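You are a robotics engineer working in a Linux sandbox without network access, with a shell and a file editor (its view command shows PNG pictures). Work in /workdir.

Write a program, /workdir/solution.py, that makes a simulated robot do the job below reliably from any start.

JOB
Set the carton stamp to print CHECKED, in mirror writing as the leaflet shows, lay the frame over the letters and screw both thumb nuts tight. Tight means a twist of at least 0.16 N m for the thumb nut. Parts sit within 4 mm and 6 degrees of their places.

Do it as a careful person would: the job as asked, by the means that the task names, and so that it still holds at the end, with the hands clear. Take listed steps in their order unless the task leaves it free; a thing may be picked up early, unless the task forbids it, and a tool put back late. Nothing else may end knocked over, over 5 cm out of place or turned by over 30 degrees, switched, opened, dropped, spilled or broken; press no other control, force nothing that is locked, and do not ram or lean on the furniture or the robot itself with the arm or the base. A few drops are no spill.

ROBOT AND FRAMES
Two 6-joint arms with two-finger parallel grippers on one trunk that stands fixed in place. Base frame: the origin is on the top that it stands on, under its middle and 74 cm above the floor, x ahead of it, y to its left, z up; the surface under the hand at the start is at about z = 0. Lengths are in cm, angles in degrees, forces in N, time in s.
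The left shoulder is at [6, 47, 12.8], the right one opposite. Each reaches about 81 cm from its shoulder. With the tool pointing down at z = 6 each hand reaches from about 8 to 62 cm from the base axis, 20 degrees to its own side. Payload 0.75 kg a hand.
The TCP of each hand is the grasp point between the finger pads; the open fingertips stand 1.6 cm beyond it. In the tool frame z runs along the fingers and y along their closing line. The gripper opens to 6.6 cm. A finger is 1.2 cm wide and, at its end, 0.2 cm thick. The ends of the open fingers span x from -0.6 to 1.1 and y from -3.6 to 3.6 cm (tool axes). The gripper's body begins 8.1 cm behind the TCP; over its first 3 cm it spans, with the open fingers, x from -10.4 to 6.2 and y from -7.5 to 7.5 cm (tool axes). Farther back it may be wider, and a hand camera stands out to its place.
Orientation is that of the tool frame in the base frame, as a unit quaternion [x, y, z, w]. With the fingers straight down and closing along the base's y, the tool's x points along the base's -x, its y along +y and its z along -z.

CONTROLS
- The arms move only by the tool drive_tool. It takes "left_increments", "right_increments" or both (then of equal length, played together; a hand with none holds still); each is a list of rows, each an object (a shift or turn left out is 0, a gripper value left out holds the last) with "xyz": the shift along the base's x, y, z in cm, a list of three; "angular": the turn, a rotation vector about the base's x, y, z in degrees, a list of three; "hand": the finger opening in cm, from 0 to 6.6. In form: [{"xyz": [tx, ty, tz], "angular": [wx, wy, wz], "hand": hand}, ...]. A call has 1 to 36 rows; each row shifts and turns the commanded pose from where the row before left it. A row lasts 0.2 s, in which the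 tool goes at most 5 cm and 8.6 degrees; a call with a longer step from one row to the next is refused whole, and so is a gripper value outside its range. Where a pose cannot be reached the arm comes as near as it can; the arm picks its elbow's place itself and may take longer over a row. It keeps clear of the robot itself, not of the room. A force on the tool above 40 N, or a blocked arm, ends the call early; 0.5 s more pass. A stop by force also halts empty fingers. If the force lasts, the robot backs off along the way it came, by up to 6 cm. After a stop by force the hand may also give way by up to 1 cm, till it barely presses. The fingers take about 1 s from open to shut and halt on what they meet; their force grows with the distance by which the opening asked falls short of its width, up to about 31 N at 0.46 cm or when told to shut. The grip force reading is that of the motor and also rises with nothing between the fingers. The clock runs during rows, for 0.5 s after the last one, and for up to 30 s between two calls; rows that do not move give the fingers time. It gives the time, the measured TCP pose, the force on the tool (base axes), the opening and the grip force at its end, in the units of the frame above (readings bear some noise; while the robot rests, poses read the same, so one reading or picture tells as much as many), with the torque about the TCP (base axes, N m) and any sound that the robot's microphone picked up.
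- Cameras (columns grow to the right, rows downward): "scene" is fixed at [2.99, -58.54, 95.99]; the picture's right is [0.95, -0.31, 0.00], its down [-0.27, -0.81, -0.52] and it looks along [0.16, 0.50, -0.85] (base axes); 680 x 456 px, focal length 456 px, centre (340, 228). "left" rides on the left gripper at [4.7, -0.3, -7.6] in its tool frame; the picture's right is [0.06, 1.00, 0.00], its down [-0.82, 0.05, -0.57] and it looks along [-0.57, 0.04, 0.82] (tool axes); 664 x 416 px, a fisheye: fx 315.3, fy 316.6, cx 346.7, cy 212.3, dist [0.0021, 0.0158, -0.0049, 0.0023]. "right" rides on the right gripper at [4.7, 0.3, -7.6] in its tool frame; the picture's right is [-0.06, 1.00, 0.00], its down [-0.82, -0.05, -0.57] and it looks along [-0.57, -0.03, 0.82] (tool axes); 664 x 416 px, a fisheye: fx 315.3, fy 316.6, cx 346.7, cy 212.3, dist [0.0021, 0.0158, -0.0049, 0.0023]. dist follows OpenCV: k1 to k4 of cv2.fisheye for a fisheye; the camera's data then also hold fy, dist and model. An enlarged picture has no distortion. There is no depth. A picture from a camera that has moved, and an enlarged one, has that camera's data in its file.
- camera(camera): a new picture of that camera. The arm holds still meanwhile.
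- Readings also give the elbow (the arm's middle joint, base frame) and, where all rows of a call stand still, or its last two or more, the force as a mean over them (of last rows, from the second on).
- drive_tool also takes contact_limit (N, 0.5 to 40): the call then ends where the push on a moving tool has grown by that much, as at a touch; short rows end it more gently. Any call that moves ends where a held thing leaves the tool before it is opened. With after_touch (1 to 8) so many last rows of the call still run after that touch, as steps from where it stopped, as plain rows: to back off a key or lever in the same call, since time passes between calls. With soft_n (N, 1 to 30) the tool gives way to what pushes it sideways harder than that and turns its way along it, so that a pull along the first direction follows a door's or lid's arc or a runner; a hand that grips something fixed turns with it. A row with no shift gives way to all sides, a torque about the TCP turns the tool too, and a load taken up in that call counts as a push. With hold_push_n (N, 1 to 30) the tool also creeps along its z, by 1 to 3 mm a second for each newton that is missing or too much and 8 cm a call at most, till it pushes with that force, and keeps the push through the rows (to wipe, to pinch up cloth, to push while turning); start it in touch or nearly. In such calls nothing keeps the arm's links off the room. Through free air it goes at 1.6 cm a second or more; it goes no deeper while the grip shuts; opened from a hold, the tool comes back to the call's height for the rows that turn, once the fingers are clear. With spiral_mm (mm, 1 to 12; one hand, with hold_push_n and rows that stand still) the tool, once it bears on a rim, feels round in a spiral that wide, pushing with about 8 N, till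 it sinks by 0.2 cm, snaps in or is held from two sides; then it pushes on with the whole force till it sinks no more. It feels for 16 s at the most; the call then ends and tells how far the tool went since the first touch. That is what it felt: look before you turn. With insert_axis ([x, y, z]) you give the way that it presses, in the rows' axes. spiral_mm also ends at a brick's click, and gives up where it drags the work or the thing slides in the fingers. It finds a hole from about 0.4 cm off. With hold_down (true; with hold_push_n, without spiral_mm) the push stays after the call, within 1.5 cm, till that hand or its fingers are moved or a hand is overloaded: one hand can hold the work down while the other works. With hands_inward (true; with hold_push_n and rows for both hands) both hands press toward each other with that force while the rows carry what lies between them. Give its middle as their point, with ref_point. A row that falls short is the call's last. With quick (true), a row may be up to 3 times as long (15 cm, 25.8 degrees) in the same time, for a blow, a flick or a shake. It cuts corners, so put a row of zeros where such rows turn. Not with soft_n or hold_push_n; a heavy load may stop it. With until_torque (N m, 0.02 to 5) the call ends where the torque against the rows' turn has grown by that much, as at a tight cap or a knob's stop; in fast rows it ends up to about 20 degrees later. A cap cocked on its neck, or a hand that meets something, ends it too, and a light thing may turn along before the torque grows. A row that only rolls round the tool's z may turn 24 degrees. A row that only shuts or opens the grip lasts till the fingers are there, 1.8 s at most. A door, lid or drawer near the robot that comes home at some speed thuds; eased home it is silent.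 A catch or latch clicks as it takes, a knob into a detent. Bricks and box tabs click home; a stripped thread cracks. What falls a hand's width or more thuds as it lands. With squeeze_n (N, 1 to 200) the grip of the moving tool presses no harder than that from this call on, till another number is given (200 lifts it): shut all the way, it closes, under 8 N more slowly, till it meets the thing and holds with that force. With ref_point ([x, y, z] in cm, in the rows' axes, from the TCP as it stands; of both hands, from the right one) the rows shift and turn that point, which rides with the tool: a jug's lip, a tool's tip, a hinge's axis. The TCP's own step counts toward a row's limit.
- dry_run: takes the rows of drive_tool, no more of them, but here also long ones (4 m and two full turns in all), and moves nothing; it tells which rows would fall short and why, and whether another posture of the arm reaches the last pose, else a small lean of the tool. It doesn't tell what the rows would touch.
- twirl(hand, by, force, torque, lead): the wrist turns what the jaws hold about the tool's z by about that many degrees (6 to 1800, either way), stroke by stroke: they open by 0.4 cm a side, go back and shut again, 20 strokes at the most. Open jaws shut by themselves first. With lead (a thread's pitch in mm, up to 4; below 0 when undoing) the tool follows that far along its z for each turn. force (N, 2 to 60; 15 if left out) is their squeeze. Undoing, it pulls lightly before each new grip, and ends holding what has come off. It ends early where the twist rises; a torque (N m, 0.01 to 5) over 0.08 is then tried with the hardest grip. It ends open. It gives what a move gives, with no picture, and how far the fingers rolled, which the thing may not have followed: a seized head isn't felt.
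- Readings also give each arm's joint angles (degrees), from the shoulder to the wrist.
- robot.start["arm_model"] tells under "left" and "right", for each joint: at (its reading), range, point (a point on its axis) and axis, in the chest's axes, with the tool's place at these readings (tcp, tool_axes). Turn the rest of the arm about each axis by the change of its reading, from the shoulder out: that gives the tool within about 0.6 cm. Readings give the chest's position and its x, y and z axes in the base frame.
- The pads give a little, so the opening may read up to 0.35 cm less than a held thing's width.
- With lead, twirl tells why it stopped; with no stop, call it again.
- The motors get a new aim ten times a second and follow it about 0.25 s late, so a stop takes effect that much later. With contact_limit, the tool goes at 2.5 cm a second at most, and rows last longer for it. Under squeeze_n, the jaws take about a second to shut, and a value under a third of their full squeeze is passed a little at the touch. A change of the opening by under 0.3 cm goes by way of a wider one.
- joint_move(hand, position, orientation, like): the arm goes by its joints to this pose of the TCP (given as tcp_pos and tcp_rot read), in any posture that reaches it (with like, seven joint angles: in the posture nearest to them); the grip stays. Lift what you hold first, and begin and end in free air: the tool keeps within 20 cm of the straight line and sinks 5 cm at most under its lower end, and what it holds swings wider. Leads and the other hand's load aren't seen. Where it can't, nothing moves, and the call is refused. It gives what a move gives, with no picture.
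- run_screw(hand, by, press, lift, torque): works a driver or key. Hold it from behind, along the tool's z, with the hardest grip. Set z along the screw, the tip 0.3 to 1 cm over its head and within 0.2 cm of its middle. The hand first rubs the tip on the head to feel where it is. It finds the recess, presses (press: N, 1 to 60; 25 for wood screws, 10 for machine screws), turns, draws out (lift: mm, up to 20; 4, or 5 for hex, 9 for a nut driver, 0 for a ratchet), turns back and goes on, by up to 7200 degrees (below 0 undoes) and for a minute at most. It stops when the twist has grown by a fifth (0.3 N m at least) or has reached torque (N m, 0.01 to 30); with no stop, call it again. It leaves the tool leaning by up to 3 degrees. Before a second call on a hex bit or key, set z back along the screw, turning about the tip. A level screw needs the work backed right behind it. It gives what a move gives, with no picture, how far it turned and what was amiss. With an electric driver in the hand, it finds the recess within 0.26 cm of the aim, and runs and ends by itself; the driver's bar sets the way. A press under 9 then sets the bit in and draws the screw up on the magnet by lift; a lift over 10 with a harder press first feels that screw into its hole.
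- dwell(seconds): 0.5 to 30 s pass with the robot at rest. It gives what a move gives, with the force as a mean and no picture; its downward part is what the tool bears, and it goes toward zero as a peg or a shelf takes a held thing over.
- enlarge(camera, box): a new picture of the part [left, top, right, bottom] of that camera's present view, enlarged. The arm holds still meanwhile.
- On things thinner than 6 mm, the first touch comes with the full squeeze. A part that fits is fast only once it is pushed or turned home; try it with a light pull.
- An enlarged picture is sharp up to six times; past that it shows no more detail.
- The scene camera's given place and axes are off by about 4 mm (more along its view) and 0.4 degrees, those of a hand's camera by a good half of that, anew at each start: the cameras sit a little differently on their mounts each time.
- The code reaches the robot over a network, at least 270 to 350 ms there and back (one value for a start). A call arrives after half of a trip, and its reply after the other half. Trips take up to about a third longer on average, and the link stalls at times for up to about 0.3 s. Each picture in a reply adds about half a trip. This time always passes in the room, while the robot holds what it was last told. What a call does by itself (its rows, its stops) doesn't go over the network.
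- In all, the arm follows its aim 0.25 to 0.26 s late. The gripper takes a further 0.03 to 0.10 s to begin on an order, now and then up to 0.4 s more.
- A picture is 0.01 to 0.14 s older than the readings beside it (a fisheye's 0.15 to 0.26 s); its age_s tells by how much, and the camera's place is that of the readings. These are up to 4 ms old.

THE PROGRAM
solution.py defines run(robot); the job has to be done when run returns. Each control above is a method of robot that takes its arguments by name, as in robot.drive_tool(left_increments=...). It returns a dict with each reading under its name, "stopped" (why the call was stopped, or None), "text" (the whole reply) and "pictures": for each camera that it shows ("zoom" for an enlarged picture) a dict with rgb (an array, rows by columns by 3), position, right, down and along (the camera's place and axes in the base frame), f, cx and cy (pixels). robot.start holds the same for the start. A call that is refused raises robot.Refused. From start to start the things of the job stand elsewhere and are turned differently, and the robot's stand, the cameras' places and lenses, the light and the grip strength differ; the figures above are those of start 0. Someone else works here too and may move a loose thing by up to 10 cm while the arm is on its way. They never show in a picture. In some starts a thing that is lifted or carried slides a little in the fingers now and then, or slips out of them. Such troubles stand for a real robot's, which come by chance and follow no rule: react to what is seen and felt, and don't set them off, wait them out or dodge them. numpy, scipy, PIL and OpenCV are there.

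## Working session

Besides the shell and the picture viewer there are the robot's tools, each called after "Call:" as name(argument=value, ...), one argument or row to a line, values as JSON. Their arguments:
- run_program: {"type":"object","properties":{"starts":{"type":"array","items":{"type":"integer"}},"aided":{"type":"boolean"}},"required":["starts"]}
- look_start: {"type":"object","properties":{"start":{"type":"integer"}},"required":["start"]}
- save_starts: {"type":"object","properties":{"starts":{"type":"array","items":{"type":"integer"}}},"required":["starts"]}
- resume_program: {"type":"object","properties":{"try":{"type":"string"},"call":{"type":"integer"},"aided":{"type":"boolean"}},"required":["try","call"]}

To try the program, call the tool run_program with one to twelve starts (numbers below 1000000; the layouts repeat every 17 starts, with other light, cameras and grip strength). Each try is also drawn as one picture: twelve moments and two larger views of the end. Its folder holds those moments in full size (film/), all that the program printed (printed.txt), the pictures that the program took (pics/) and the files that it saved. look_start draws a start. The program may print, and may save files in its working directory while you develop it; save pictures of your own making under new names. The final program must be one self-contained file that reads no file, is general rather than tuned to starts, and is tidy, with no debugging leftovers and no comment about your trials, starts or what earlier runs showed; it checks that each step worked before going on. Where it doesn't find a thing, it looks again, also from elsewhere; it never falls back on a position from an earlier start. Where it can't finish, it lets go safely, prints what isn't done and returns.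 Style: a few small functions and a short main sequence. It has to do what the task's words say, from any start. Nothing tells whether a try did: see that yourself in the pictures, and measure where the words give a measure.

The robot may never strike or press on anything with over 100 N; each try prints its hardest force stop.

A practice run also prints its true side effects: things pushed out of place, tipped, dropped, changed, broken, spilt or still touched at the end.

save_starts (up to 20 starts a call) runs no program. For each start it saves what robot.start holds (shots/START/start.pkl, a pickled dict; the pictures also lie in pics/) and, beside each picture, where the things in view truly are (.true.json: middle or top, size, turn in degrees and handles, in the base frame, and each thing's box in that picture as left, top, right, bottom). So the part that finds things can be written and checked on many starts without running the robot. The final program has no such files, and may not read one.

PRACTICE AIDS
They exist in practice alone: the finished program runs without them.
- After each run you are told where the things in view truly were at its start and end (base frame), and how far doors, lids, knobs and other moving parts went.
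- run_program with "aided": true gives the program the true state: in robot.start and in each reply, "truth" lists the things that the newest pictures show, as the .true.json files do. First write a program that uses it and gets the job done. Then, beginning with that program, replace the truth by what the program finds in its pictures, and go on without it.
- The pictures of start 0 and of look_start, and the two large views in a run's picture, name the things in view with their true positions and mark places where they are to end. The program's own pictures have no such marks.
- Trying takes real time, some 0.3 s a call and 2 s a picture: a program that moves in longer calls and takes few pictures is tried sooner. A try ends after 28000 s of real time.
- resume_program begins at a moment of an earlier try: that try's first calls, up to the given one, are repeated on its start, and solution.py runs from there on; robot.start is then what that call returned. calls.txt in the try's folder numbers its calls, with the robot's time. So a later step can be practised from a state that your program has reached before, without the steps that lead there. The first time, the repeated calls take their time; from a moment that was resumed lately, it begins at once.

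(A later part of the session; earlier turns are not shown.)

```bash
cd /workdir && sed -n 1020,1500p solution.py
```

```text
# hand: the tool's pose in the thing's frame; regrips: how often the thing must be set down on the way to its place.
Grip = collections.namedtuple("Grip", "hand opening cost regrips")
Pick = collections.namedtuple("Pick", "cost arm grip direct total")
REGRIP_COST = 5.0


def make_grip(yaw, lean, side, pinch, opening, regrips, cost=0.0):
    """A grip from above, turned by yaw and leaning about the closing line and sideways; pinch is in the tool frame."""
    turned = pose(turn=(0, 0, yaw)) @ POINT_DOWN @ pose(turn=(0, lean, 0)) @ pose(turn=(side, 0, 0))
    cost = cost + abs(side) / 10 + (not regrips) * abs(lean) / 10
    return Grip(turned @ pose(np.negative(pinch)), opening, cost, regrips)


def frame_grips():
    for yaw, lean, depth in grid((0, 180), (0, 12, -12, 24, -24), (1.2, 1.5)):
        yield make_grip(yaw, lean, 0, (0.28, 0, depth), 6.6, 0, depth - 1.2)
    for yaw, x in grid((0, 180), (2, -2, 4, -4)):
        yield make_grip(yaw, 0, 0, (0.28 + x, 0, 1.5), 6.6, 1, abs(x))
    for yaw, lean, y in grid((90, 270), (0, 25, -25, 40, -40), (8.9, -8.9)):
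        yield make_grip(yaw, lean, 0, (0.28, y, 1.5 + abs(lean) / 95), 6.0, 1, 3)


def nut_grips():
    depths = {0: 1.3, 15: 1.3, 25: 1.3, 36: 1.4, 48: 1.45, 132: 1.45, 144: 1.4, 180: 1.35}
    for yaw, (size, depth) in itertools.product(range(0, 360, 20), depths.items()):
        pinch, regrips = (0.1 if depth < 1.4 else 0.28, 0, depth), (size > 15) + (size > 90) + (size > 150)
        yield from (make_grip(yaw, lean, 0, pinch, 3.8, regrips) for lean in {size, -size})


def block_grips():
    pinch, leans = (0.28, 0, 1.25), (0, 10, 20, 30, 40, 50, 60, 75, 90, 105, 130, 140, 180)
    yield from (make_grip(yaw, lean, 0, pinch, 5.2, 0, 1) for yaw in (0, 180) for lean in (0, 10, -10))
    for yaw, lean, way, side in itertools.product((0, 90, 180, 270), leans, (1, -1), (0, 15, -15)):
        if (way > 0 or lean % 180) and (lean < 100 or yaw % 180):
            regrips = (yaw % 180 + abs(side) > 0 or lean > 10) + (lean > 55) + (lean > 145)
            yield make_grip(yaw, way * lean, side, pinch, 3.3 if yaw % 180 else 4.2, regrips)


def equivalents(shape, T):
    """The poses in which the shape looks the same as in T."""
    step = 20 if shape is NUT else 180 if shape in (FRAME, BLOCKS["H"]) else 360
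    return [T @ pose(turn=(0, 0, yaw)) for yaw in range(0, 360, step)]


def easiest(arm, hand, goals):
    return min((arm.strain(T @ hand) + arm.strain(raised(T, 4) @ hand), k) for k, T in enumerate(goals))


class Planner:
    """Finds the next move that brings a thing toward its place, setting it down on the way where that is needed."""

    def __init__(self, scene, thing, place):
        self.scene, self.shape, self.obstacles = scene, thing.shape, scene.fixtures() + scene.things(but=thing)
        goals, options = equivalents(thing.shape, scene.stamp @ place), []
        grips = {FRAME: frame_grips, NUT: nut_grips}.get(thing.shape, block_grips)()
        for arm, grip in itertools.product(scene.arms, grips):
            ahead = REGRIP_COST * grip.regrips or min(easiest(arm, grip.hand, goals)[0], REGRIP_COST)
            if thing.shape is FRAME and grip.regrips:
                ahead += easiest(arm, grip.hand, scene.frame_rests or [thing.pose])[0]
            options.append(Pick(grip.cost + ahead, arm, grip, ahead < REGRIP_COST, None))
        self.takers = {option.arm for option in options if option.direct}
        options = [option._replace(cost=option.cost + (option.arm not in self.takers)) for option in options]
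        self.options = sorted(options, key=lambda option: option.cost)

    def effort(self, arm, tool, opening, floor):
        """How awkward it is to bring the hand to this pose along its own axis; infinite if it can't be done."""
        if tool[2, 2] > -0.55:
            return np.inf
        cost = arm.strain(tool) + arm.strain(backed(tool, LOOK_BACK)) + 4 * (1 + tool[2, 2])
        jaws = np.concatenate(fingers(opening))
        for points, least, ample, lowest in ((jaws, 0.25, 1.0, 0.03), (BODY, 0.8, 3.0, 0.9)):
            if cost < np.inf:
                swept = np.concatenate([points - back * UP for back in (0.3, 2, 4, LOOK_BACK)])
                room = clearance(apply(tool, swept), self.obstacles)
                tight = 8 * ramp(room, ample, least) ** 4 + 10 * (room < least)
                cost += tight if room > least / 5 and apply(tool, points)[:, 2].min() > floor + lowest else np.inf
        return cost

    def cost(self, plan, T):
        floor = min((self.shape.points @ T[2, :3]).min() + T[2, 3], 0.7)
        return plan.cost + self.effort(plan.arm, T @ plan.grip.hand, plan.grip.opening, floor)

    def pick(self, T, bound=np.inf):
        """The best way to pick the thing up from the pose T, or None if there is none that costs less than bound."""
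        best = None
        for option in self.options:
            if option.cost >= bound:
                break
            cost = self.cost(option, T)
            if cost < bound:
                best, bound = option._replace(total=cost), cost
        return best

    def proven_pick(self, T):
        """The best pick that the robot itself finds within reach."""
        plan = self.pick(T)
        while plan and not self.scene.use(plan.arm).reaches(T @ plan.grip.hand):
            plan = self.pick(T)
        return plan

    def spots(self, arm):
        """Bare places on the table, the best first: roomy, near the stamp, in reach of this arm and the next."""
        ranked, spots = [], []
        for at in grid(np.arange(5, 54, 1.5), np.arange(-42, 43, 1.5), [0]):
            distance = {other: norm((at - other.shoulder)[:2]) for other in self.scene.arms}
            reach = max(55, distance[arm], min((distance[taker] for taker in self.takers), default=0))
            room = clearance(at[None], self.obstacles) if min(distance.values()) > 24 and distance[arm] < 62 else 0
            if room > 3.5:
                ranked.append((norm(at - self.scene.stamp[:3, 3]) / 5 - min(room, 10) + reach, *at))
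        for _, *at in sorted(ranked):
            if len(spots) < 40 and all(norm(other - at) > 2.9 for other in spots) and bare(self.scene.views, at, 0):
                spots.append(np.array(at))
        return spots

    def rest(self, arm, opening, spots):
        """Where to set the held thing down so that it goes on most easily; it may be let go a little tilted."""
        hand, best, bound = inv(arm.grip), None, np.inf
        if self.shape is FRAME:
            return (self.scene.frame_rests[easiest(arm, hand, self.scene.frame_rests)[1]],) * 2
        others = np.outer((90, -90, 180), unit(hand[:3, 1] * [1, 1, 0])) if self.shape is NUT else LYING[:4]
        turns = [turn for turn in (UPRIGHT, *others) if (pose(turn=turn) @ hand)[2, 2] < -0.35]
        for turn, at, yaw in itertools.product(turns, spots, range(0, 360, 30)):
            if bound < 0.2 + (REGRIP_COST + 2) * round(norm(turn) / 90):
                break
            T = resting(self.shape, at, turn, yaw)
            upright_tool = tipping((T @ hand)[:3, 2], -UP)
            tilted = nudge(T, np.r_[0, 0, 0, unit(upright_tool) * np.clip(norm(upright_tool) - 32, 0, 16)])
            tilted = raised(tilted, -apply(tilted, self.shape.points)[:, 2].min())
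            cost = self.effort(arm, tilted @ hand, opening, -0.3)
            onward = self.pick(T, bound - cost) if cost < bound else None
            if onward:
                best, bound = (tilted, T), cost + onward.total
        return best


# ------------------------------------------------------------------ handling

TORQUE, THREAD_PITCH = 0.24, 0.1
NUT_HANDS = [pose(turn=(0, 0, yaw)) @ POINT_DOWN @ pose((0, 0, -1.45)) for yaw in range(0, 360, 5)]
# Where to aim (x, y on the stamp), one after another. The letters, which serve as landmarks, have some play along x.
AIMS = ((0, 0), (-0.08, 0), (0.08, 0), (0, 0.07), (0, -0.07), (-0.18, 0), (0.14, 0), (-0.28, 0))


class Handler(Scene):
    """Finds loose things and gets them into a hand."""

    def find(self, shape, place):
        """What has fallen on the stamp, or else the handiest thing that is, or may turn out to be, of this shape."""
        def cost(thing):
            plan = Planner(self, thing, place).pick(thing.pose)
            return (plan.total if plan else 100) + 4 * (thing.shape is not shape)

        for surveys_left in (2, 1, 0):
            things = self.fallen or [thing for thing in self.loose if thing.shape is shape] + self.doubtful(shape)
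            if things:
                return min(things, key=cost)
            if surveys_left:
                self.survey()
        raise Trouble(f"no {shape.name} is to be seen within reach")

    def doubtful(self, shape):
        """Blocks that lie on their side, or whose letter was read from afar and is one too many."""
        count = collections.Counter(thing.shape for thing in self.loose + self.placed)
        return [thing for thing in self.loose if shape in LETTERS and thing.shape in LETTERS and not thing.sure
                and (not upright(thing.pose) or count[thing.shape] > max(1, TYPE.count(thing.shape)))]

    def measure_held(self, arm, view):
        """See how the thing lies in the fingers; it may have slid or turned there."""
        shape, expected = arm.held.shape, view.tool @ arm.grip
        doubt = spread(0.08, 0.08, 0.2, 2, 2, 2) if shape is NUT else spread(0.3, 0.3, 0.3, 5, 5, 5)
        found = fit(view, shape, expected, expected, doubt, 0.5)
        if found.share < (0.6 if shape in LETTERS else 0.8):
            poses = [view.tool @ pose((0, 0, 1.25 + slide), (0, turn, 0)) @ pose((0, 0, -1.25)) @ arm.grip
                     for slide, turn in grid((0, 0.5), range(-40, 41, 4))]
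            fits = [fit(view, shape, T, T, doubt, 0.5) for _, T in search([view], shape, poses, 0.8, 0.1)[:3]]
            found = max(found, *fits, key=lambda f: f.share - 0.08 * (f is not found))
        if found.share < 0.35:
            raise Trouble(f"the {shape.name} does not lie in the fingers as it should")
        arm.grip = inv(view.tool) @ found.pose

    def approach(self, thing, place):
        """Bring a hand to where it can see the thing well and go straight in; gives the plan for that."""
        for attempt in range(4):
            planner, T = Planner(self, thing, place), thing.pose
            plan = planner.proven_pick(T) or attempt == 0 and planner.proven_pick(T := raised(T, 3))
            if not plan:
                break
            plan.arm.open(plan.grip.opening)
            plan.arm.travel(backed(T @ plan.grip.hand, LOOK_BACK), settle=0.8)
            self.inspect(plan.arm, thing)
            planner = Planner(self, thing, place)
            cost = planner.cost(plan, thing.pose)
            still_best = cost < np.inf and not planner.pick(thing.pose, cost - 1.5 - 4 * attempt)
            if still_best and plan.arm.reaches(thing.pose @ plan.grip.hand):
                return plan
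        self.loose.remove(thing)
        raise Trouble(f"the {thing.shape.name} is out of reach")

    def pick(self, thing, plan):
        arm, hand = plan.arm, plan.grip.hand
        planned = thing.pose @ hand
        arm.move(backed(planned, 2.8), 0.15)
        self.inspect(arm, thing)
        if (abs(gap(planned, thing.pose @ hand)) > (2.5, 2.5, 2.5, 30, 30, 30)).any():
            raise Trouble(f"the {thing.shape.name} lies otherwise than it seemed")
        arm.move(thing.pose @ hand, 0.1)
        arm.close()
        if thing.shape in LETTERS and arm.opening > 3.3:
            arm.open(plan.grip.opening)
            arm.move(backed(thing.pose @ hand, 0.4), 0.1)
            arm.close()
        if not 1.0 < arm.opening < 5.35:
            arm.open(plan.grip.opening)
            raise Trouble(f"the fingers have missed the {thing.shape.name}")
        if thing.shape is FRAME and not self.frame_rests:
            self.frame_rests = equivalents(FRAME, thing.pose)
        self.loose.remove(thing)
        for view in self.views:
            view.hide(thing.hull(0.8), fill=1)
        arm.held, arm.grip = thing, inv(arm.tool) @ thing.pose
        arm.grip[1, 3] = inv(hand)[1, 3]
        arm.glide(raised(arm.reading, 4), step=1.5)
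        self.measure_held(arm, arm.look(apply(arm.tool @ arm.grip, 1.4 * thing.shape.corners)))

    def reach_rest(self, arm, planner, opening):
        """Carry the held thing to over a resting place that is within reach and still bare; gives that rest."""
        shape, spots = planner.shape, planner.spots(arm)
        while rest := planner.rest(arm, opening, spots):
            at = rest[1][:3, 3] * [1, 1, 0]
            if shape is FRAME or arm.reaches(rest[0] @ inv(arm.grip)):
                arm.travel(raised(rest[0], 10) @ inv(arm.grip), settle=0)
                view = arm.look()
                view.hide(apply(view.tool @ arm.grip, 1.3 * shape.corners))
                if shape is FRAME or bare([view], at, 1):
                    return rest
                spots = [spot for spot in spots if norm(spot - at) > 1]
        raise Trouble(f"there is no room to set the {shape.name} down")

    def set_down(self, arm, place):
        thing, opening = arm.held, min(arm.opening + 1.6, 6.6)
        held, settled = self.reach_rest(arm, Planner(self, thing, place), opening)
        arm.move(raised(held, 1.2) @ inv(arm.grip), 0.3)
        arm.press(2, 14)
        thing.pose, thing.sure = settled.copy(), False
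        thing.pose[:2, 3] = (arm.tool @ arm.grip)[:2, 3]
        self.loose.append(thing)
        arm.open(opening)
        arm.glide(backed(arm.reading, 5), step=2)

    def fetch(self, shape, place):
        """Get such a thing into a hand that can put it into its place."""
        for _ in range(6):
            thing = self.find(shape, place)
            plan = self.approach(thing, place)
            if thing.shape is shape or thing.at[2] > STAMP_TOP or not upright(thing.pose):
                self.pick(thing, plan)
                if plan.direct and thing.shape is shape and not self.fallen:
                    return plan.arm
                self.set_down(plan.arm, place)
        raise Trouble(f"no good grip on the {shape.name}")

    def recover(self, place):
        """Free the hand after a mishap, and look for what may have fallen or been moved."""
        arm, at = self.busy, self.busy.tool[:3, 3]
        if arm.held:
            return self.set_down(arm, place)
        arm.open(max(arm.opening, 4.2))
        arm.glide(arm.leaned(backed(arm.reading, 4)), step=2)
        self.look_around(at * [1, 1, 0])


class Job(Handler):
    """Puts the things together on the stamp. Places are poses relative to the stamp."""

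    def anchor(self, view):
        for reach in (1.0, 2.0):
            if self.sight_stamp(view, reach):
                return
            self.alignment.loosen(view.arm)
        raise Trouble("the stamp is not seen where it should be")

    def observe(self, arm):
        """Measure the held thing and the stamp in one picture; gives the thing's pose on the stamp."""
        shape = arm.held.shape
        view = arm.look(apply(arm.tool, grid((-13 if shape is FRAME else -6, 4), (-3.3, 3.3), [2.5])))
        view.screen = self.landmark, self.stamp
        self.measure_held(arm, view)
        view.screen = None
        for part in shape.parts:
            view.hide(apply(view.tool @ arm.grip, part))
        self.anchor(view)
        return inv(self.stamp) @ arm.tool @ arm.grip

    def hand_at(self, arm, place):
        tool = self.stamp @ place @ inv(arm.grip)
        if arm.strain(tool) == np.inf or norm(tipping(tool[:3, 2], -UP)) > {FRAME: 30, NUT: 24}.get(arm.held.shape, 18):
            raise Trouble(f"the {arm.held.shape.name} has turned too far in the fingers")
        return tool

    def bring(self, shape, place, rim, seated, aside=0.0):
        """Fetch a thing and lower it into its place, till it is off by less than seated (x, y, z).

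        It has to pass a rim at that height over its place, and does so this far aside along the stamp."""
        arm = self.fetch(shape, place)
        places = equivalents(shape, place)
        place = places[easiest(arm, inv(arm.grip), [self.stamp @ T for T in places])[1]]
        clear = 0.7 * (aside > 0)
        arm.travel(self.hand_at(arm, pose((clear, 0, rim + 3)) @ place))
        for x, y in AIMS:
            shifts = (clear, 0, rim + 1.3), (aside + x, y, rim + 0.4), (aside + x, y, -0.3)
            for shift, step in zip(shifts, (0.45, 0.25, 0.25)):
                self.observe(arm)
                arm.sink(self.hand_at(arm, pose(shift) @ place), step)
            miss = gap(place, self.observe(arm))
            if (np.r_[abs(miss[:2]), miss[2]] < seated).all():
                return arm, place
            arm.move(self.hand_at(arm, pose((aside, 0, rim + 2.2)) @ place), 0.4)
        raise Trouble(f"the {shape.name} does not go into its place")

    def let_go(self, arm, opening, rise):
        thing = arm.held
        thing.pose = inv(self.stamp) @ arm.tool @ arm.grip
        arm.open(opening)
        arm.glide(raised(arm.reading, rise), step=2)
        return thing

    def check(self, arm, thing, place, limits):
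        """Measure a thing on the stamp. If it is further from its place than the limits, it counts as loose again."""
        shape, expected = thing.shape, self.stamp @ place
        view = arm.look(apply(expected, grid((-12, 12) if shape is FRAME else (-4.5, 4.5), (-3.5, 3.5), [0])))
        own = HandView(arm, view.lens, view.reading)
        self.placed = [other for other in self.placed if other is not thing]
        for part in shape.parts:
            view.hide(apply(self.stamp @ thing.pose, part))
        self.anchor(view)
        own.refresh().screen = self.landmark, self.stamp
        doubt = spread(0.1, 0.1, 0.5, 2, 2, 2) if shape is NUT else spread(0.4, 0.3, 0.3, 3, 3, 3)
        fits = [fit(own, shape, self.stamp @ T, self.stamp @ place, doubt, 0.5) for T in (place, thing.pose)]
        found = max(fits, key=lambda found: found.share)
        thing.pose = inv(self.stamp) @ found.pose
        if found.share < 0.5 or (abs(gap(place, thing.pose)) > limits).any():
            found = self.identify(own, Thing(shape, found.pose))
            self.loose += [Thing(shape, found.pose)] * int(found.share > 0.55)
            raise Trouble(f"the {shape.name} does not sit in its place")
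        self.placed.append(thing)

    def set_letter(self, shape, place):
        room = CHANNEL_END - place[0, 3] - shape.half[0]
        arm, place = self.bring(shape, place, CHANNEL_DEPTH, (3, 0.5, 0.22), aside=min(0.6, room / 2))
        for _ in range(3 * int(room > 1)):
            arm.press(3, 14, -self.stamp[:3, 0])
            if self.observe(arm)[0, 3] < place[0, 3] + 0.15:
                break
        self.check(arm, self.let_go(arm, 5.0, 5), place, (0.6, 0.25, 0.27, 7.5, 7.5, 5))

    def overlook(self):
        """Bring the working hand to where it sees the whole stamp; gives its arm."""
        arm, lookouts = self.busy, [T @ pose((-2.5, 0, 9.2)) for T in equivalents(FRAME, self.stamp)]
        arm.open(6.6)
        arm.travel(arm.leaned(lookouts[easiest(arm, POINT_DOWN, lookouts)[1]] @ POINT_DOWN))
        return arm

    def proofread(self):
        """Tell whether the word is right. The letters that follow a missing one count as loose again."""
        view = self.overlook().look(apply(self.stamp, FRAME.corners))
        self.anchor(view)
        doubt = spread(0.3, 0.2, 0.2, 2, 2, 2)
        fits = [locate(view, letter.shape, self.stamp @ letter.pose, doubt, 0.6) for letter in self.placed]
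        right = next((k for k, found in enumerate(fits) if found.blue < 0.5 < found.seen), len(fits))
        self.placed = self.placed[:right]
        self.loose += [Thing(found.shape, found.pose) for found in fits[right:] if found.blue > 0.5]
        return right == len(TYPE)

    def lay_frame(self, shape, place):
        """The word is read before the frame is touched. A frame that isn't on the table may have dropped into place."""
        limits = 0.35, 0.25, 0.3, 4, 1.5, 2
        if not self.frame_rests and not self.proofread():
            print("A letter is missing from the word, which is set again from there on.")
            return
        if not any(thing.shape is shape and thing.at[2] < STAMP_TOP - 1 for thing in self.loose):
            self.loose = [thing for thing in self.loose if thing.shape is not shape]
            arm = self.overlook()
            with contextlib.suppress(Trouble):
                self.check(arm, Thing(shape, place), place, limits)
                return
        arm, place = self.bring(shape, place, 1.8, (0.6, 0.5, 0.8), aside=-0.04)
        self.check(arm, self.let_go(arm, 6.6, 8), place, limits)

    def nut_on(self, place):
        """The nut that already sits on this stud, if there is one."""
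        for thing in [thing for thing in self.loose if thing.shape is NUT]:
            T = inv(self.stamp) @ thing.pose
            if norm(gap(place, T)[:2]) < 0.7 and T[2, 2] > 0.98:
                self.loose.remove(thing)
                return Thing(NUT, pose(place[:3, 3] + 0.6 * UP))
        return next((thing for thing in self.placed if thing.shape is NUT and norm(thing.at - place[:3, 3]) < 3), None)

    def screw_nut(self, shape, place):
        """Set the nut on its stud, run it down stroke by stroke, measuring its height before each, and tighten it."""
        nut = self.nut_on(place) or self.let_go(self.bring(shape, place, 1.1, (0.6, 0.6, 0.83))[0], 3.8, 2)
        stretch = {arm: arm.posture(self.stamp @ place @ NUT_HANDS[0])[0] for arm in self.arms}
        arm = self.use(min(self.arms, key=lambda arm: max(stretch[arm], 54) - 0.5 * (arm is self.busy)))
        heights, seated = [], False
        while len(heights) < 20 and sum(height < 0.2 for height in heights) < 7:
            heights.append(self.reach_nut(arm, nut, place, roll=60 if seated else 145))
            if not seated:
                seated = self.run_down(arm, pressing=heights[-1] > 0.35)
            elif heights[-1] > 0.25 or not self.tighten(arm):
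                seated = False
            else:
                arm.open(3.8)
                return arm.glide(raised(arm.reading, 4))
        self.placed.remove(nut)
        self.loose.append(Thing(NUT, self.stamp @ nut.pose @ OVERTURNED))
        raise Trouble("the nut does not get tight and may be upside down")

    def reach_nut(self, arm, nut, place, roll):
        """Put the open fingers about the nut, the wrist wound back to that roll; gives its height over its place."""
        hand = min(NUT_HANDS, key=lambda hand: abs(arm.posture(arm.as_read(self.stamp @ place @ hand))[2] - roll))
        arm.open(3.8)
        arm.travel(self.stamp @ pose(nut.at + UP * 0.7) @ hand, settle=0.3, level=True)
        self.check(arm, nut, place, (0.6, 0.6, 0.9, 8, 8, 180))
        arm.sink(self.stamp @ pose(nut.at) @ hand, 0.2)
        return nut.at[2] - place[2, 3]

    def run_down(self, arm, pressing):
        """One stroke with a light grip, pressing while the thread has yet to take; tells if the nut has stopped."""
        arm.close(12)
        if pressing:
            arm.press(1.5, 5)
        push = {"hold_push_n": 1.5} if pressing else {}
        return bool(arm.roll(288, 8, THREAD_PITCH, until_torque=0.08, **push))

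    def tighten(self, arm):
        """Turn on in small steps with the full grip; tells whether the twist has reached TORQUE."""
        arm.close()
        slack = arm.twist
        for _ in range(25):
            arm.roll(4, 2)
            if min(arm.twist, arm.twist - slack) > TORQUE:
                return True
        return False

    def persist(self, step, shape, place):
        """Try a step again and again, freeing the hand after each mishap."""
        for attempt in range(16):
            try:
                if attempt:
                    self.recover(place)
                step(shape, place)
                return True
            except (Trouble, self.robot.Refused) as trouble:
                print(f"At the {shape.name}: {trouble}.")
        return False

    def work(self, steps):
        """Take the step that is due, each of which puts one thing in place; gives the steps that aren't done."""
        left = steps
        for _ in range(3 * len(steps)):
            if not left or not self.persist(*left[0]):
                break
            left = steps[len(self.placed):]
        return left

    def retire(self):
        """Set down what is still held and take the hand out of the way."""
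        arm = self.busy
        for action in (lambda: arm.held and self.set_down(arm, pose()), lambda: arm.open(arm.opening + 1.6),
                       lambda: self.use(None)):
            with contextlib.suppress(Trouble, self.robot.Refused):
                action()


def run(robot):
    job = Job(robot)
    steps = [(job.set_letter, block, place) for block, place in zip(TYPE, LETTER_PLACES)]
    steps += [(job.lay_frame, FRAME, FRAME_PLACE)] + [(job.screw_nut, NUT, place) for place in NUT_PLACES]
    left = job.work(steps) if job.take_stock() else steps
    job.retire()
    print("Not done: " + ", ".join(shape.name for _, shape, _ in left) if left else "Done.")
```

Call:
run_program(
  starts=[114,115,116,117,118,120,121,123,124,127],
  aided=false,
)

```text
start 114: the program ran to its end; ended at 1472 s after 930 calls; force stops 0; side effects: none; picture: runs/040_start114/film.png
truly, at the start (base frame, cm): letter d block middle [44.4, -8.2, 1.3], turned -176.0 degrees; letter e block middle [21.0, 36.4, 1.3], turned 69.0 degrees; letter k block middle [53.1, 16.2, 1.3], turned -107.0 degrees; letter c block middle [49.6, 29.9, 1.3], turned -27.0 degrees; letter e block middle [13.7, 25.4, 1.3], turned -34.0 degrees; letter h block middle [9.0, 12.3, 1.3], turned -125.0 degrees; letter c block middle [48.9, -2.4, 1.3], turned 128.0 degrees; type frame middle [39.3, -35.3, 1.6], turned -96.0 degrees; thumb nut middle [30.8, -30.0, 0.6], turned 36.0 degrees; thumb nut middle [50.3, -38.2, 0.6], turned -5.0 degrees; carton stamp middle [30.0, -10.0, 5.8], turned -90.0 degrees; letter a block middle [36.3, 11.7, 1.7], turned -92.0 degrees; type tray middle [33.0, 19.5, 0.5], turned -90.0 degrees; frame rest middle [39.3, -35.3, 0.7], turned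 -96.0 degrees; stamp leaflet middle [63.8, -8.7, 13.3], turned -93.0 degrees
truly, at the end (base frame, cm): letter d block middle [30.0, -4.5, 9.8], turned -90.0 degrees; letter e block middle [30.0, -6.3, 9.8], turned -90.0 degrees; letter k block middle [30.0, -8.1, 9.8], turned -90.0 degrees; letter c block middle [30.0, -15.5, 9.8], turned -90.0 degrees; letter e block middle [29.9, -11.6, 9.8], turned -90.0 degrees; letter h block middle [29.9, -13.5, 9.8], turned -90.0 degrees; letter c block middle [30.0, -9.9, 9.8], turned -90.0 degrees; type frame middle [30.0, -10.1, 9.3], turned -90.0 degrees; thumb nut middle [30.0, -0.1, 10.1], turned -94.0 degrees; thumb nut middle [30.0, -20.0, 10.1], turned -107.0 degrees; frame rest middle [39.3, -35.3, 0.7], turned -96.0 degrees; type tray middle [33.0, 19.5, 0.5], turned -90.0 degrees; carton stamp middle [30.0, -10.0, 5.8], turned -90.0 degrees; letter a block middle [36.3, 11.7, 1.7], turned -92.0 degrees
At the E: the E is not where it was seen.
Done.

start 115: the program ran to its end; ended at 781 s after 628 calls; force stops 1, the hardest at 42 N; side effects: type stamp tipped; type frame is still touched; picture: runs/040_start115/film.png
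truly, at the start (base frame, cm): letter d block middle [35.5, 18.2, 1.3], turned -54.0 degrees; letter e block middle [26.7, 35.4, 1.3], turned 68.0 degrees; letter k block middle [5.0, 20.1, 1.3], turned 131.0 degrees; letter c block middle [0.8, 28.5, 1.3], turned -48.0 degrees; letter e block middle [30.2, 3.0, 1.3], turned -13.0 degrees; letter h block middle [7.2, 5.9, 1.3], turned -69.0 degrees; letter c block middle [0.8, 13.1, 1.3], turned -106.0 degrees; type frame middle [30.8, -30.5, 1.6], turned -83.0 degrees; thumb nut middle [20.3, -37.9, 0.6], turned 49.0 degrees; thumb nut middle [28.9, -6.5, 0.6], turned -75.0 degrees; carton stamp middle [20.0, -10.0, 5.8], turned -90.0 degrees; stamp leaflet middle [53.6, -8.1, 13.3], turned -82.0 degrees; letter a block middle [26.3, 11.7, 1.7], turned -92.0 degrees; frame rest middle [30.8, -30.5, 0.7], turned -83.0 degrees; type tray middle [23.0, 19.5, 0.5], turned -90.0 degrees
truly, at the end (base frame, cm): letter d block middle [42.6, -18.2, 1.0], turned 12.0 degrees; letter e block middle [45.2, -30.7, 0.8], turned -156.0 degrees; letter k block middle [41.1, -22.7, 0.9], turned 71.0 degrees; letter c block middle [48.0, -35.6, 0.9], turned 53.0 degrees; letter e block middle [41.4, -29.6, 1.6], turned -88.0 degrees; letter h block middle [39.1, -31.9, 1.3], turned -84.0 degrees; letter c block middle [43.7, -26.2, 1.3], turned -62.0 degrees; type frame middle [23.1, -41.7, 27.5], turned 177.0 degrees; thumb nut middle [20.3, -37.9, 0.6], turned 49.0 degrees; thumb nut middle [28.9, -6.5, 0.6], turned -75.0 degrees; carton stamp middle [28.5, -29.1, 3.4], turned -86.0 degrees; frame rest middle [30.9, -30.4, 0.7], turned -83.0 degrees; type tray middle [23.0, 19.5, 0.5], turned -90.0 degrees; letter a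 block middle [26.3, 11.7, 1.7], turned -92.0 degrees
At the C: the C has slipped out of the fingers.
At the frame: the frame has turned too far in the fingers.
At the frame: something is in the hand's way.
At the frame: something is in the hand's way.
At the frame: something is in the hand's way.
At the frame: something is in the hand's way.
At the frame: something is in the hand's way.
At the frame: something is in the hand's way.
At the frame: something is in the hand's way.
At the frame: something is in the hand's way.
At the frame: something is in the hand's way.
At the frame: something is in the hand's way.
At the frame: something is in the hand's way.
At the frame: something is in the hand's way.
At the frame: something is in the hand's way.
At the frame: something is in the hand's way.
At the frame: something is in the hand's way.
Not done: frame, nut, nut

start 116: the program ran to its end; ended at 1584 s after 1017 calls; force stops 0; side effects: none; picture: runs/040_start116/film.png
truly, at the start (base frame, cm): letter d block middle [55.4, 23.0, 1.3], turned -150.0 degrees; letter e block middle [19.1, -0.4, 1.3], turned -82.0 degrees; letter k block middle [39.4, -7.0, 1.3], turned 33.0 degrees; letter c block middle [51.7, 10.2, 1.3], turned -49.0 degrees; letter e block middle [15.4, 35.1, 1.3], turned 147.0 degrees; letter h block middle [33.2, 24.4, 1.7], turned -79.0 degrees; letter c block middle [36.6, 6.8, 1.3], turned -118.0 degrees; type frame middle [35.2, -37.6, 1.6], turned -63.0 degrees; thumb nut middle [11.9, -19.2, 0.6], turned 113.0 degrees; thumb nut middle [19.6, -40.0, 0.6], turned -147.0 degrees; carton stamp middle [30.0, -10.0, 5.8], turned -90.0 degrees; letter a block middle [35.6, 16.4, 1.7], turned -94.0 degrees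; type tray middle [32.6, 24.3, 0.5], turned -92.0 degrees; stamp leaflet middle [58.0, -22.9, 13.3], turned -85.0 degrees; frame rest middle [35.2, -37.6, 0.7], turned -63.0 degrees
truly, at the end (base frame, cm): letter d block middle [30.1, -4.5, 9.8], turned -90.0 degrees; letter e block middle [30.1, -6.3, 9.8], turned -90.0 degrees; letter k block middle [30.0, -8.1, 9.8], turned -90.0 degrees; letter c block middle [30.0, -9.9, 9.8], turned -90.0 degrees; letter e block middle [30.0, -11.6, 9.8], turned -90.0 degrees; letter h block middle [30.0, -13.5, 9.8], turned 90.0 degrees; letter c block middle [30.0, -15.4, 9.8], turned -90.0 degrees; type frame middle [30.1, -10.0, 9.3], turned 90.0 degrees; thumb nut middle [30.0, -20.0, 10.1], turned 84.0 degrees; thumb nut middle [30.0, -0.1, 10.1], turned 26.0 degrees; frame rest middle [35.2, -37.6, 0.7], turned -63.0 degrees; type tray middle [32.6, 24.3, 0.5], turned -92.0 degrees; carton stamp middle [30.0, -10.0, 5.8], turned -90.0 degrees; letter a block middle [35.6, 16.4, 1.7], turned -94.0 degrees; stamp leaflet middle [58.0, -22.9, 13.3], turned -85.0 degrees
At the E: the E is not where it was seen.
Done.

start 117: the program ran to its end; ended at 1503 s after 974 calls; force stops 0; side effects: none; picture: runs/040_start117/film.png
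truly, at the start (base frame, cm): letter d block middle [43.4, 17.0, 1.3], turned -136.0 degrees; letter e block middle [23.3, 20.4, 1.7], turned 4.0 degrees; letter k block middle [34.0, -0.6, 1.3], turned 7.0 degrees; letter c block middle [24.4, 13.2, 1.7], turned 53.0 degrees; letter e block middle [19.5, 33.3, 1.3], turned 85.0 degrees; letter h block middle [9.7, -12.9, 1.3], turned -117.0 degrees; letter c block middle [16.2, 4.5, 1.3], turned -42.0 degrees; type frame middle [31.7, -46.2, 1.6], turned -72.0 degrees; thumb nut middle [11.7, -21.0, 0.6], turned -39.0 degrees; thumb nut middle [35.8, -17.2, 0.6], turned -150.0 degrees; carton stamp middle [25.0, -15.0, 5.8], turned -90.0 degrees; letter a block middle [31.3, 6.7, 1.7], turned -92.0 degrees; type tray middle [28.0, 14.5, 0.5], turned -90.0 degrees; stamp leaflet middle [57.1, -11.2, 13.3], turned -83.0 degrees
truly, at the end (base frame, cm): letter d block middle [24.9, -9.5, 9.8], turned -90.0 degrees; letter e block middle [24.9, -16.6, 9.8], turned -90.0 degrees; letter k block middle [25.0, -13.1, 9.8], turned -90.0 degrees; letter c block middle [24.9, -20.4, 9.8], turned -90.0 degrees; letter e block middle [24.9, -11.3, 9.8], turned -90.0 degrees; letter h block middle [24.9, -18.5, 9.8], turned 90.0 degrees; letter c block middle [25.0, -14.9, 9.8], turned -90.0 degrees; type frame middle [24.9, -15.0, 9.3], turned 90.0 degrees; thumb nut middle [25.0, -25.0, 10.1], turned 36.0 degrees; thumb nut middle [25.0, -5.1, 10.1], turned 5.0 degrees; frame rest middle [31.7, -46.2, 0.7], turned -72.0 degrees; carton stamp middle [25.0, -15.0, 5.8], turned -90.0 degrees; type tray middle [28.0, 14.5, 0.5], turned -90.0 degrees; letter a block middle [31.3, 6.7, 1.7], turned -92.0 degrees
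Done.

start 118: the program ran to its end; ended at 1324 s after 876 calls; force stops 0; side effects: none; picture: runs/040_start118/film.png
truly, at the start (base frame, cm): letter d block middle [31.8, -3.5, 1.3], turned 91.0 degrees; letter e block middle [22.2, 23.5, 1.7], turned -24.0 degrees; letter k block middle [35.7, 27.6, 1.3], turned 70.0 degrees; letter c block middle [27.0, 29.2, 1.7], turned 0.0 degrees; letter e block middle [31.4, 1.5, 1.3], turned -59.0 degrees; letter h block middle [33.7, 7.7, 1.3], turned 158.0 degrees; letter c block middle [6.8, 14.2, 1.3], turned 139.0 degrees; type frame middle [25.7, -40.3, 1.6], turned -121.0 degrees; thumb nut middle [32.9, -23.8, 0.6], turned 64.0 degrees; thumb nut middle [14.0, -26.5, 0.6], turned 81.0 degrees; carton stamp middle [20.0, -10.0, 5.8], turned -90.0 degrees; stamp leaflet middle [51.6, -9.7, 13.3], turned -76.0 degrees; letter a block middle [26.3, 11.7, 1.7], turned -92.0 degrees; type tray middle [23.0, 19.5, 0.5], turned -90.0 degrees; frame rest middle [25.7, -40.3, 0.7], turned -121.0 degrees
truly, at the end (base frame, cm): letter d block middle [20.0, -4.5, 9.8], turned -90.0 degrees; letter e block middle [20.0, -6.3, 9.8], turned -90.0 degrees; letter k block middle [20.0, -8.0, 9.8], turned -90.0 degrees; letter c block middle [20.0, -15.4, 9.8], turned -90.0 degrees; letter e block middle [20.0, -11.6, 9.8], turned -90.0 degrees; letter h block middle [20.0, -13.5, 9.8], turned 90.0 degrees; letter c block middle [20.0, -9.9, 9.8], turned -90.0 degrees; type frame middle [20.0, -10.1, 9.3], turned -90.0 degrees; thumb nut middle [20.0, -19.9, 10.1], turned -162.0 degrees; thumb nut middle [20.0, -0.1, 10.1], turned -64.0 degrees; frame rest middle [25.7, -40.3, 0.7],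 turned -121.0 degrees; type tray middle [23.0, 19.5, 0.5], turned -90.0 degrees; carton stamp middle [20.0, -10.0, 5.8], turned -90.0 degrees; letter a block middle [26.3, 11.7, 1.7], turned -92.0 degrees
Done.

start 120: the program ran to its end; ended at 1335 s after 856 calls; force stops 0; side effects: none; picture: runs/040_start120/film.png
truly, at the start (base frame, cm): letter d block middle [13.5, -7.6, 1.3], turned -77.0 degrees; letter e block middle [51.5, 11.7, 1.3], turned -37.0 degrees; letter k block middle [42.4, 6.6, 1.3], turned -109.0 degrees; letter c block middle [6.2, -7.3, 1.3], turned -138.0 degrees; letter e block middle [36.3, -1.7, 1.3], turned 17.0 degrees; letter h block middle [35.7, -19.7, 1.3], turned 55.0 degrees; letter c block middle [25.8, 34.2, 1.3], turned 74.0 degrees; type frame middle [27.3, -49.3, 1.6], turned -66.0 degrees; thumb nut middle [13.3, -25.9, 0.6], turned 8.0 degrees; thumb nut middle [38.6, -25.3, 0.6], turned 28.0 degrees; carton stamp middle [25.0, -15.0, 5.8], turned -90.0 degrees; letter a block middle [31.3, 6.7, 1.7], turned -92.0 degrees; type tray middle [28.0, 14.5, 0.5], turned -90.0 degrees; stamp leaflet middle [57.9, -13.8, 13.3], turned -91.0 degrees; frame rest middle [27.3, -49.3, 0.7], turned -66.0 degrees
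truly, at the end (base frame, cm): letter d block middle [24.9, -9.5, 9.8], turned -90.0 degrees; letter e block middle [24.9, -16.7, 9.8], turned -90.0 degrees; letter k block middle [24.9, -13.1, 9.8], turned -90.0 degrees; letter c block middle [24.9, -14.9, 9.8], turned -90.0 degrees; letter e block middle [24.9, -11.3, 9.8], turned -90.0 degrees; letter h block middle [24.9, -18.5, 9.8], turned -90.0 degrees; letter c block middle [24.9, -20.5, 9.8], turned -90.0 degrees; type frame middle [24.9, -14.9, 9.3], turned 90.0 degrees; thumb nut middle [25.0, -5.1, 10.1], turned 145.0 degrees; thumb nut middle [25.0, -24.9, 10.1], turned 52.0 degrees; frame rest middle [27.3, -49.3, 0.7], turned -66.0 degrees; carton stamp middle [25.0, -15.0, 5.8], turned -90.0 degrees; type tray middle [28.0, 14.5, 0.5], turned -90.0 degrees; letter a block middle [31.3, 6.7, 1.7], turned -92.0 degrees
Done.

start 121: the program ran to its end; ended at 1706 s after 1093 calls; force stops 0; side effects: none; picture: runs/040_start121/film.png
truly, at the start (base frame, cm): letter d block middle [11.4, 27.9, 1.3], turned -92.0 degrees; letter e block middle [36.8, 24.8, 1.7], turned 25.0 degrees; letter k block middle [40.6, -0.3, 1.3], turned 70.0 degrees; letter c block middle [45.5, 27.6, 1.3], turned 174.0 degrees; letter e block middle [15.7, -2.1, 1.3], turned -72.0 degrees; letter h block middle [22.5, 16.8, 1.3], turned 12.0 degrees; letter c block middle [37.1, 16.1, 1.7], turned 95.0 degrees; type frame middle [40.9, -39.4, 1.6], turned -72.0 degrees; thumb nut middle [10.9, -18.3, 0.6], turned 169.0 degrees; thumb nut middle [38.6, -5.7, 0.6], turned -78.0 degrees; carton stamp middle [30.0, -10.0, 5.8], turned -90.0 degrees; letter a block middle [36.8, 11.2,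 1.7], turned -93.0 degrees; type tray middle [33.6, 19.1, 0.5], turned -91.0 degrees; stamp leaflet middle [62.5, -8.3, 13.3], turned -99.0 degrees; frame rest middle [40.9, -39.4, 0.7], turned -72.0 degrees
truly, at the end (base frame, cm): letter d block middle [30.0, -4.5, 9.8], turned -90.0 degrees; letter e block middle [30.0, -11.6, 9.8], turned -90.0 degrees; letter k block middle [30.0, -8.1, 9.8], turned -90.0 degrees; letter c block middle [30.0, -9.9, 9.8], turned -90.0 degrees; letter e block middle [30.0, -6.3, 9.8], turned -90.0 degrees; letter h block middle [30.0, -13.5, 9.8], turned 90.0 degrees; letter c block middle [30.0, -15.4, 9.8], turned -90.0 degrees; type frame middle [30.0, -10.0, 9.3], turned 90.0 degrees; thumb nut middle [30.0, -19.9, 10.1], turned -90.0 degrees; thumb nut middle [30.0, -0.1, 10.1], turned 121.0 degrees; frame rest middle [40.9, -39.4, 0.7], turned -72.0 degrees; type tray middle [33.6, 19.1, 0.5], turned -91.0 degrees; carton stamp middle [30.0, -10.0, 5.8], turned -90.0 degrees; letter a block middle [36.8, 11.2, 1.7], turned -93.0 degrees
At the D: the D has slipped out of the fingers.
At the K: the K is not where it was seen.
Done.

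start 123: the program ran to its end; ended at 1572 s after 981 calls; force stops 0; side effects: none; picture: runs/040_start123/film.png
truly, at the start (base frame, cm): letter d block middle [-0.4, 16.5, 1.3], turned 162.0 degrees; letter e block middle [10.6, 8.6, 1.3], turned 58.0 degrees; letter k block middle [19.2, 27.8, 1.7], turned 31.0 degrees; letter c block middle [30.1, 16.2, 1.3], turned -130.0 degrees; letter e block middle [35.7, 23.0, 1.3], turned 41.0 degrees; letter h block middle [28.8, 5.3, 1.3], turned 51.0 degrees; letter c block middle [36.0, 14.8, 1.3], turned -54.0 degrees; type frame middle [29.5, -26.1, 1.6], turned -64.0 degrees; thumb nut middle [17.0, -37.0, 0.6], turned 178.0 degrees; thumb nut middle [3.0, -20.6, 0.6], turned -154.0 degrees; letter a block middle [24.0, 25.6, 1.7], turned -99.0 degrees; type tray middle [21.7, 33.7, 0.5], turned -97.0 degrees; carton stamp middle [20.0, 0.0, 5.8], turned -90.0 degrees; stamp leaflet middle [52.6, 0.5, 13.3], turned -90.0 degrees; frame rest middle [29.5, -26.1, 0.7], turned -64.0 degrees
truly, at the end (base frame, cm): letter d block middle [19.9, 5.5, 9.8], turned -90.0 degrees; letter e block middle [19.9, -1.6, 9.8], turned -90.0 degrees; letter k block middle [19.9, 2.0, 9.8], turned -90.0 degrees; letter c block middle [19.9, -5.3, 9.8], turned -90.0 degrees; letter e block middle [19.9, 3.7, 9.8], turned -90.0 degrees; letter h block middle [19.9, -3.4, 9.8], turned -90.0 degrees; letter c block middle [19.9, 0.2, 9.8], turned -90.0 degrees; type frame middle [19.9, 0.0, 9.3], turned -90.0 degrees; thumb nut middle [20.0, 10.0, 10.1], turned 113.0 degrees; thumb nut middle [20.0, -9.9, 10.1], turned 152.0 degrees; type tray middle [21.7, 33.7, 0.5], turned -97.0 degrees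; letter a block middle [24.0, 25.6, 1.7], turned -99.0 degrees; frame rest middle [29.5, -26.1, 0.7], turned -64.0 degrees
At the H: the H has slipped out of the fingers.
At the H: the H lies otherwise than it seemed.
At the H: the H lies otherwise than it seemed.
At the nut: the nut has slipped out of the fingers.
Done.

start 124: the program ran to its end; ended at 1340 s after 871 calls; force stops 0; side effects: none; picture: runs/040_start124/film.png
truly, at the start (base frame, cm): letter d block middle [8.8, -6.5, 1.3], turned -143.0 degrees; letter e block middle [51.8, 24.4, 1.3], turned -136.0 degrees; letter k block middle [7.7, 6.3, 1.3], turned 17.0 degrees; letter c block middle [18.9, -10.7, 1.6], turned -100.0 degrees; letter e block middle [41.0, 5.0, 1.3], turned -165.0 degrees; letter h block middle [26.8, 17.5, 1.7], turned 137.0 degrees; letter c block middle [37.5, 35.2, 1.3], turned 95.0 degrees; type frame middle [32.8, -40.1, 1.6], turned -116.0 degrees; thumb nut middle [30.2, -25.6, 0.6], turned -92.0 degrees; thumb nut middle [12.7, -20.4, 0.6], turned -35.0 degrees; carton stamp middle [25.0, -10.0, 5.8], turned -90.0 degrees; letter a block middle [30.3, 10.1, 1.7], turned -91.0 degrees; type tray middle [26.8, 17.8, 0.5], turned -89.0 degrees; stamp leaflet middle [51.9, -22.6, 13.3], turned -91.0 degrees; frame rest middle [32.8, -40.1, 0.7], turned -116.0 degrees
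truly, at the end (base frame, cm): letter d block middle [25.1, -4.5, 9.8], turned -90.0 degrees; letter e block middle [25.0, -6.3, 9.8], turned -90.0 degrees; letter k block middle [25.0, -8.1, 9.8], turned -90.0 degrees; letter c block middle [25.0, -9.9, 9.8], turned -90.0 degrees; letter e block middle [25.0, -11.6, 9.8], turned -90.0 degrees; letter h block middle [25.0, -13.5, 9.8], turned 89.0 degrees; letter c block middle [25.0, -15.6, 9.8], turned -90.0 degrees; type frame middle [24.9, -10.1, 9.3], turned -90.0 degrees; thumb nut middle [25.0, -0.1, 10.1], turned 84.0 degrees; thumb nut middle [25.0, -19.9, 10.1], turned 62.0 degrees; frame rest middle [32.8, -40.1, 0.7], turned -116.0 degrees; type tray middle [26.8, 17.8, 0.5], turned -89.0 degrees; carton stamp middle [25.0, -10.0, 5.8], turned -90.0 degrees; stamp leaflet middle [51.9, -22.6, 13.3], turned -91.0 degrees; letter a block middle [30.3, 10.1, 1.7], turned -91.0 degrees
Done.

start 127: the program ran to its end; ended at 1580 s after 942 calls; force stops 0; side effects: none; picture: runs/040_start127/film.png
truly, at the start (base frame, cm): letter d block middle [40.1, 6.8, 1.3], turned -37.0 degrees; letter e block middle [15.0, 33.9, 1.3], turned 166.0 degrees; letter k block middle [8.6, 11.8, 1.3], turned 100.0 degrees; letter c block middle [45.8, 26.6, 1.3], turned -123.0 degrees; letter e block middle [18.3, -3.7, 0.8], turned 16.0 degrees; letter h block middle [38.0, -1.2, 1.3], turned -111.0 degrees; letter c block middle [8.4, 26.2, 1.3], turned 53.0 degrees; type frame middle [26.8, -37.6, 1.6], turned -55.0 degrees; thumb nut middle [16.3, -11.8, 0.6], turned -173.0 degrees; thumb nut middle [32.8, -10.2, 0.6], turned -14.0 degrees; carton stamp middle [25.0, -10.0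, 5.8], turned -90.0 degrees; letter a block middle [31.3, 11.7, 1.7], turned -92.0 degrees; type tray middle [28.0, 19.5, 0.5], turned -90.0 degrees; stamp leaflet middle [57.9, -11.0, 13.3], turned -100.0 degrees; frame rest middle [26.8, -37.6, 0.7], turned -55.0 degrees
truly, at the end (base frame, cm): letter d block middle [25.0, -4.5, 9.8], turned -90.0 degrees; letter e block middle [24.9, -6.3, 9.8], turned -90.0 degrees; letter k block middle [25.0, -8.1, 9.8], turned -90.0 degrees; letter c block middle [25.0, -9.9, 9.8], turned -90.0 degrees; letter e block middle [25.0, -11.6, 9.8], turned -90.0 degrees; letter h block middle [25.0, -13.5, 9.8], turned -90.0 degrees; letter c block middle [25.0, -15.5, 9.8], turned -90.0 degrees; type frame middle [25.0, -10.1, 9.3], turned -90.0 degrees; thumb nut middle [25.0, -19.9, 10.1], turned 134.0 degrees; thumb nut middle [25.0, -0.1, 10.1], turned 145.0 degrees; frame rest middle [26.8, -37.6, 0.7], turned -55.0 degrees; type tray middle [28.0, 19.5, 0.5], turned -90.0 degrees; carton stamp middle [25.0, -10.0, 5.8], turned -90.0 degrees; letter a block middle [31.3, 11.7, 1.7], turned -92.0 degrees
At the E: the E is not where it was seen.
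At the E: the E is not where it was seen.
Done.
```

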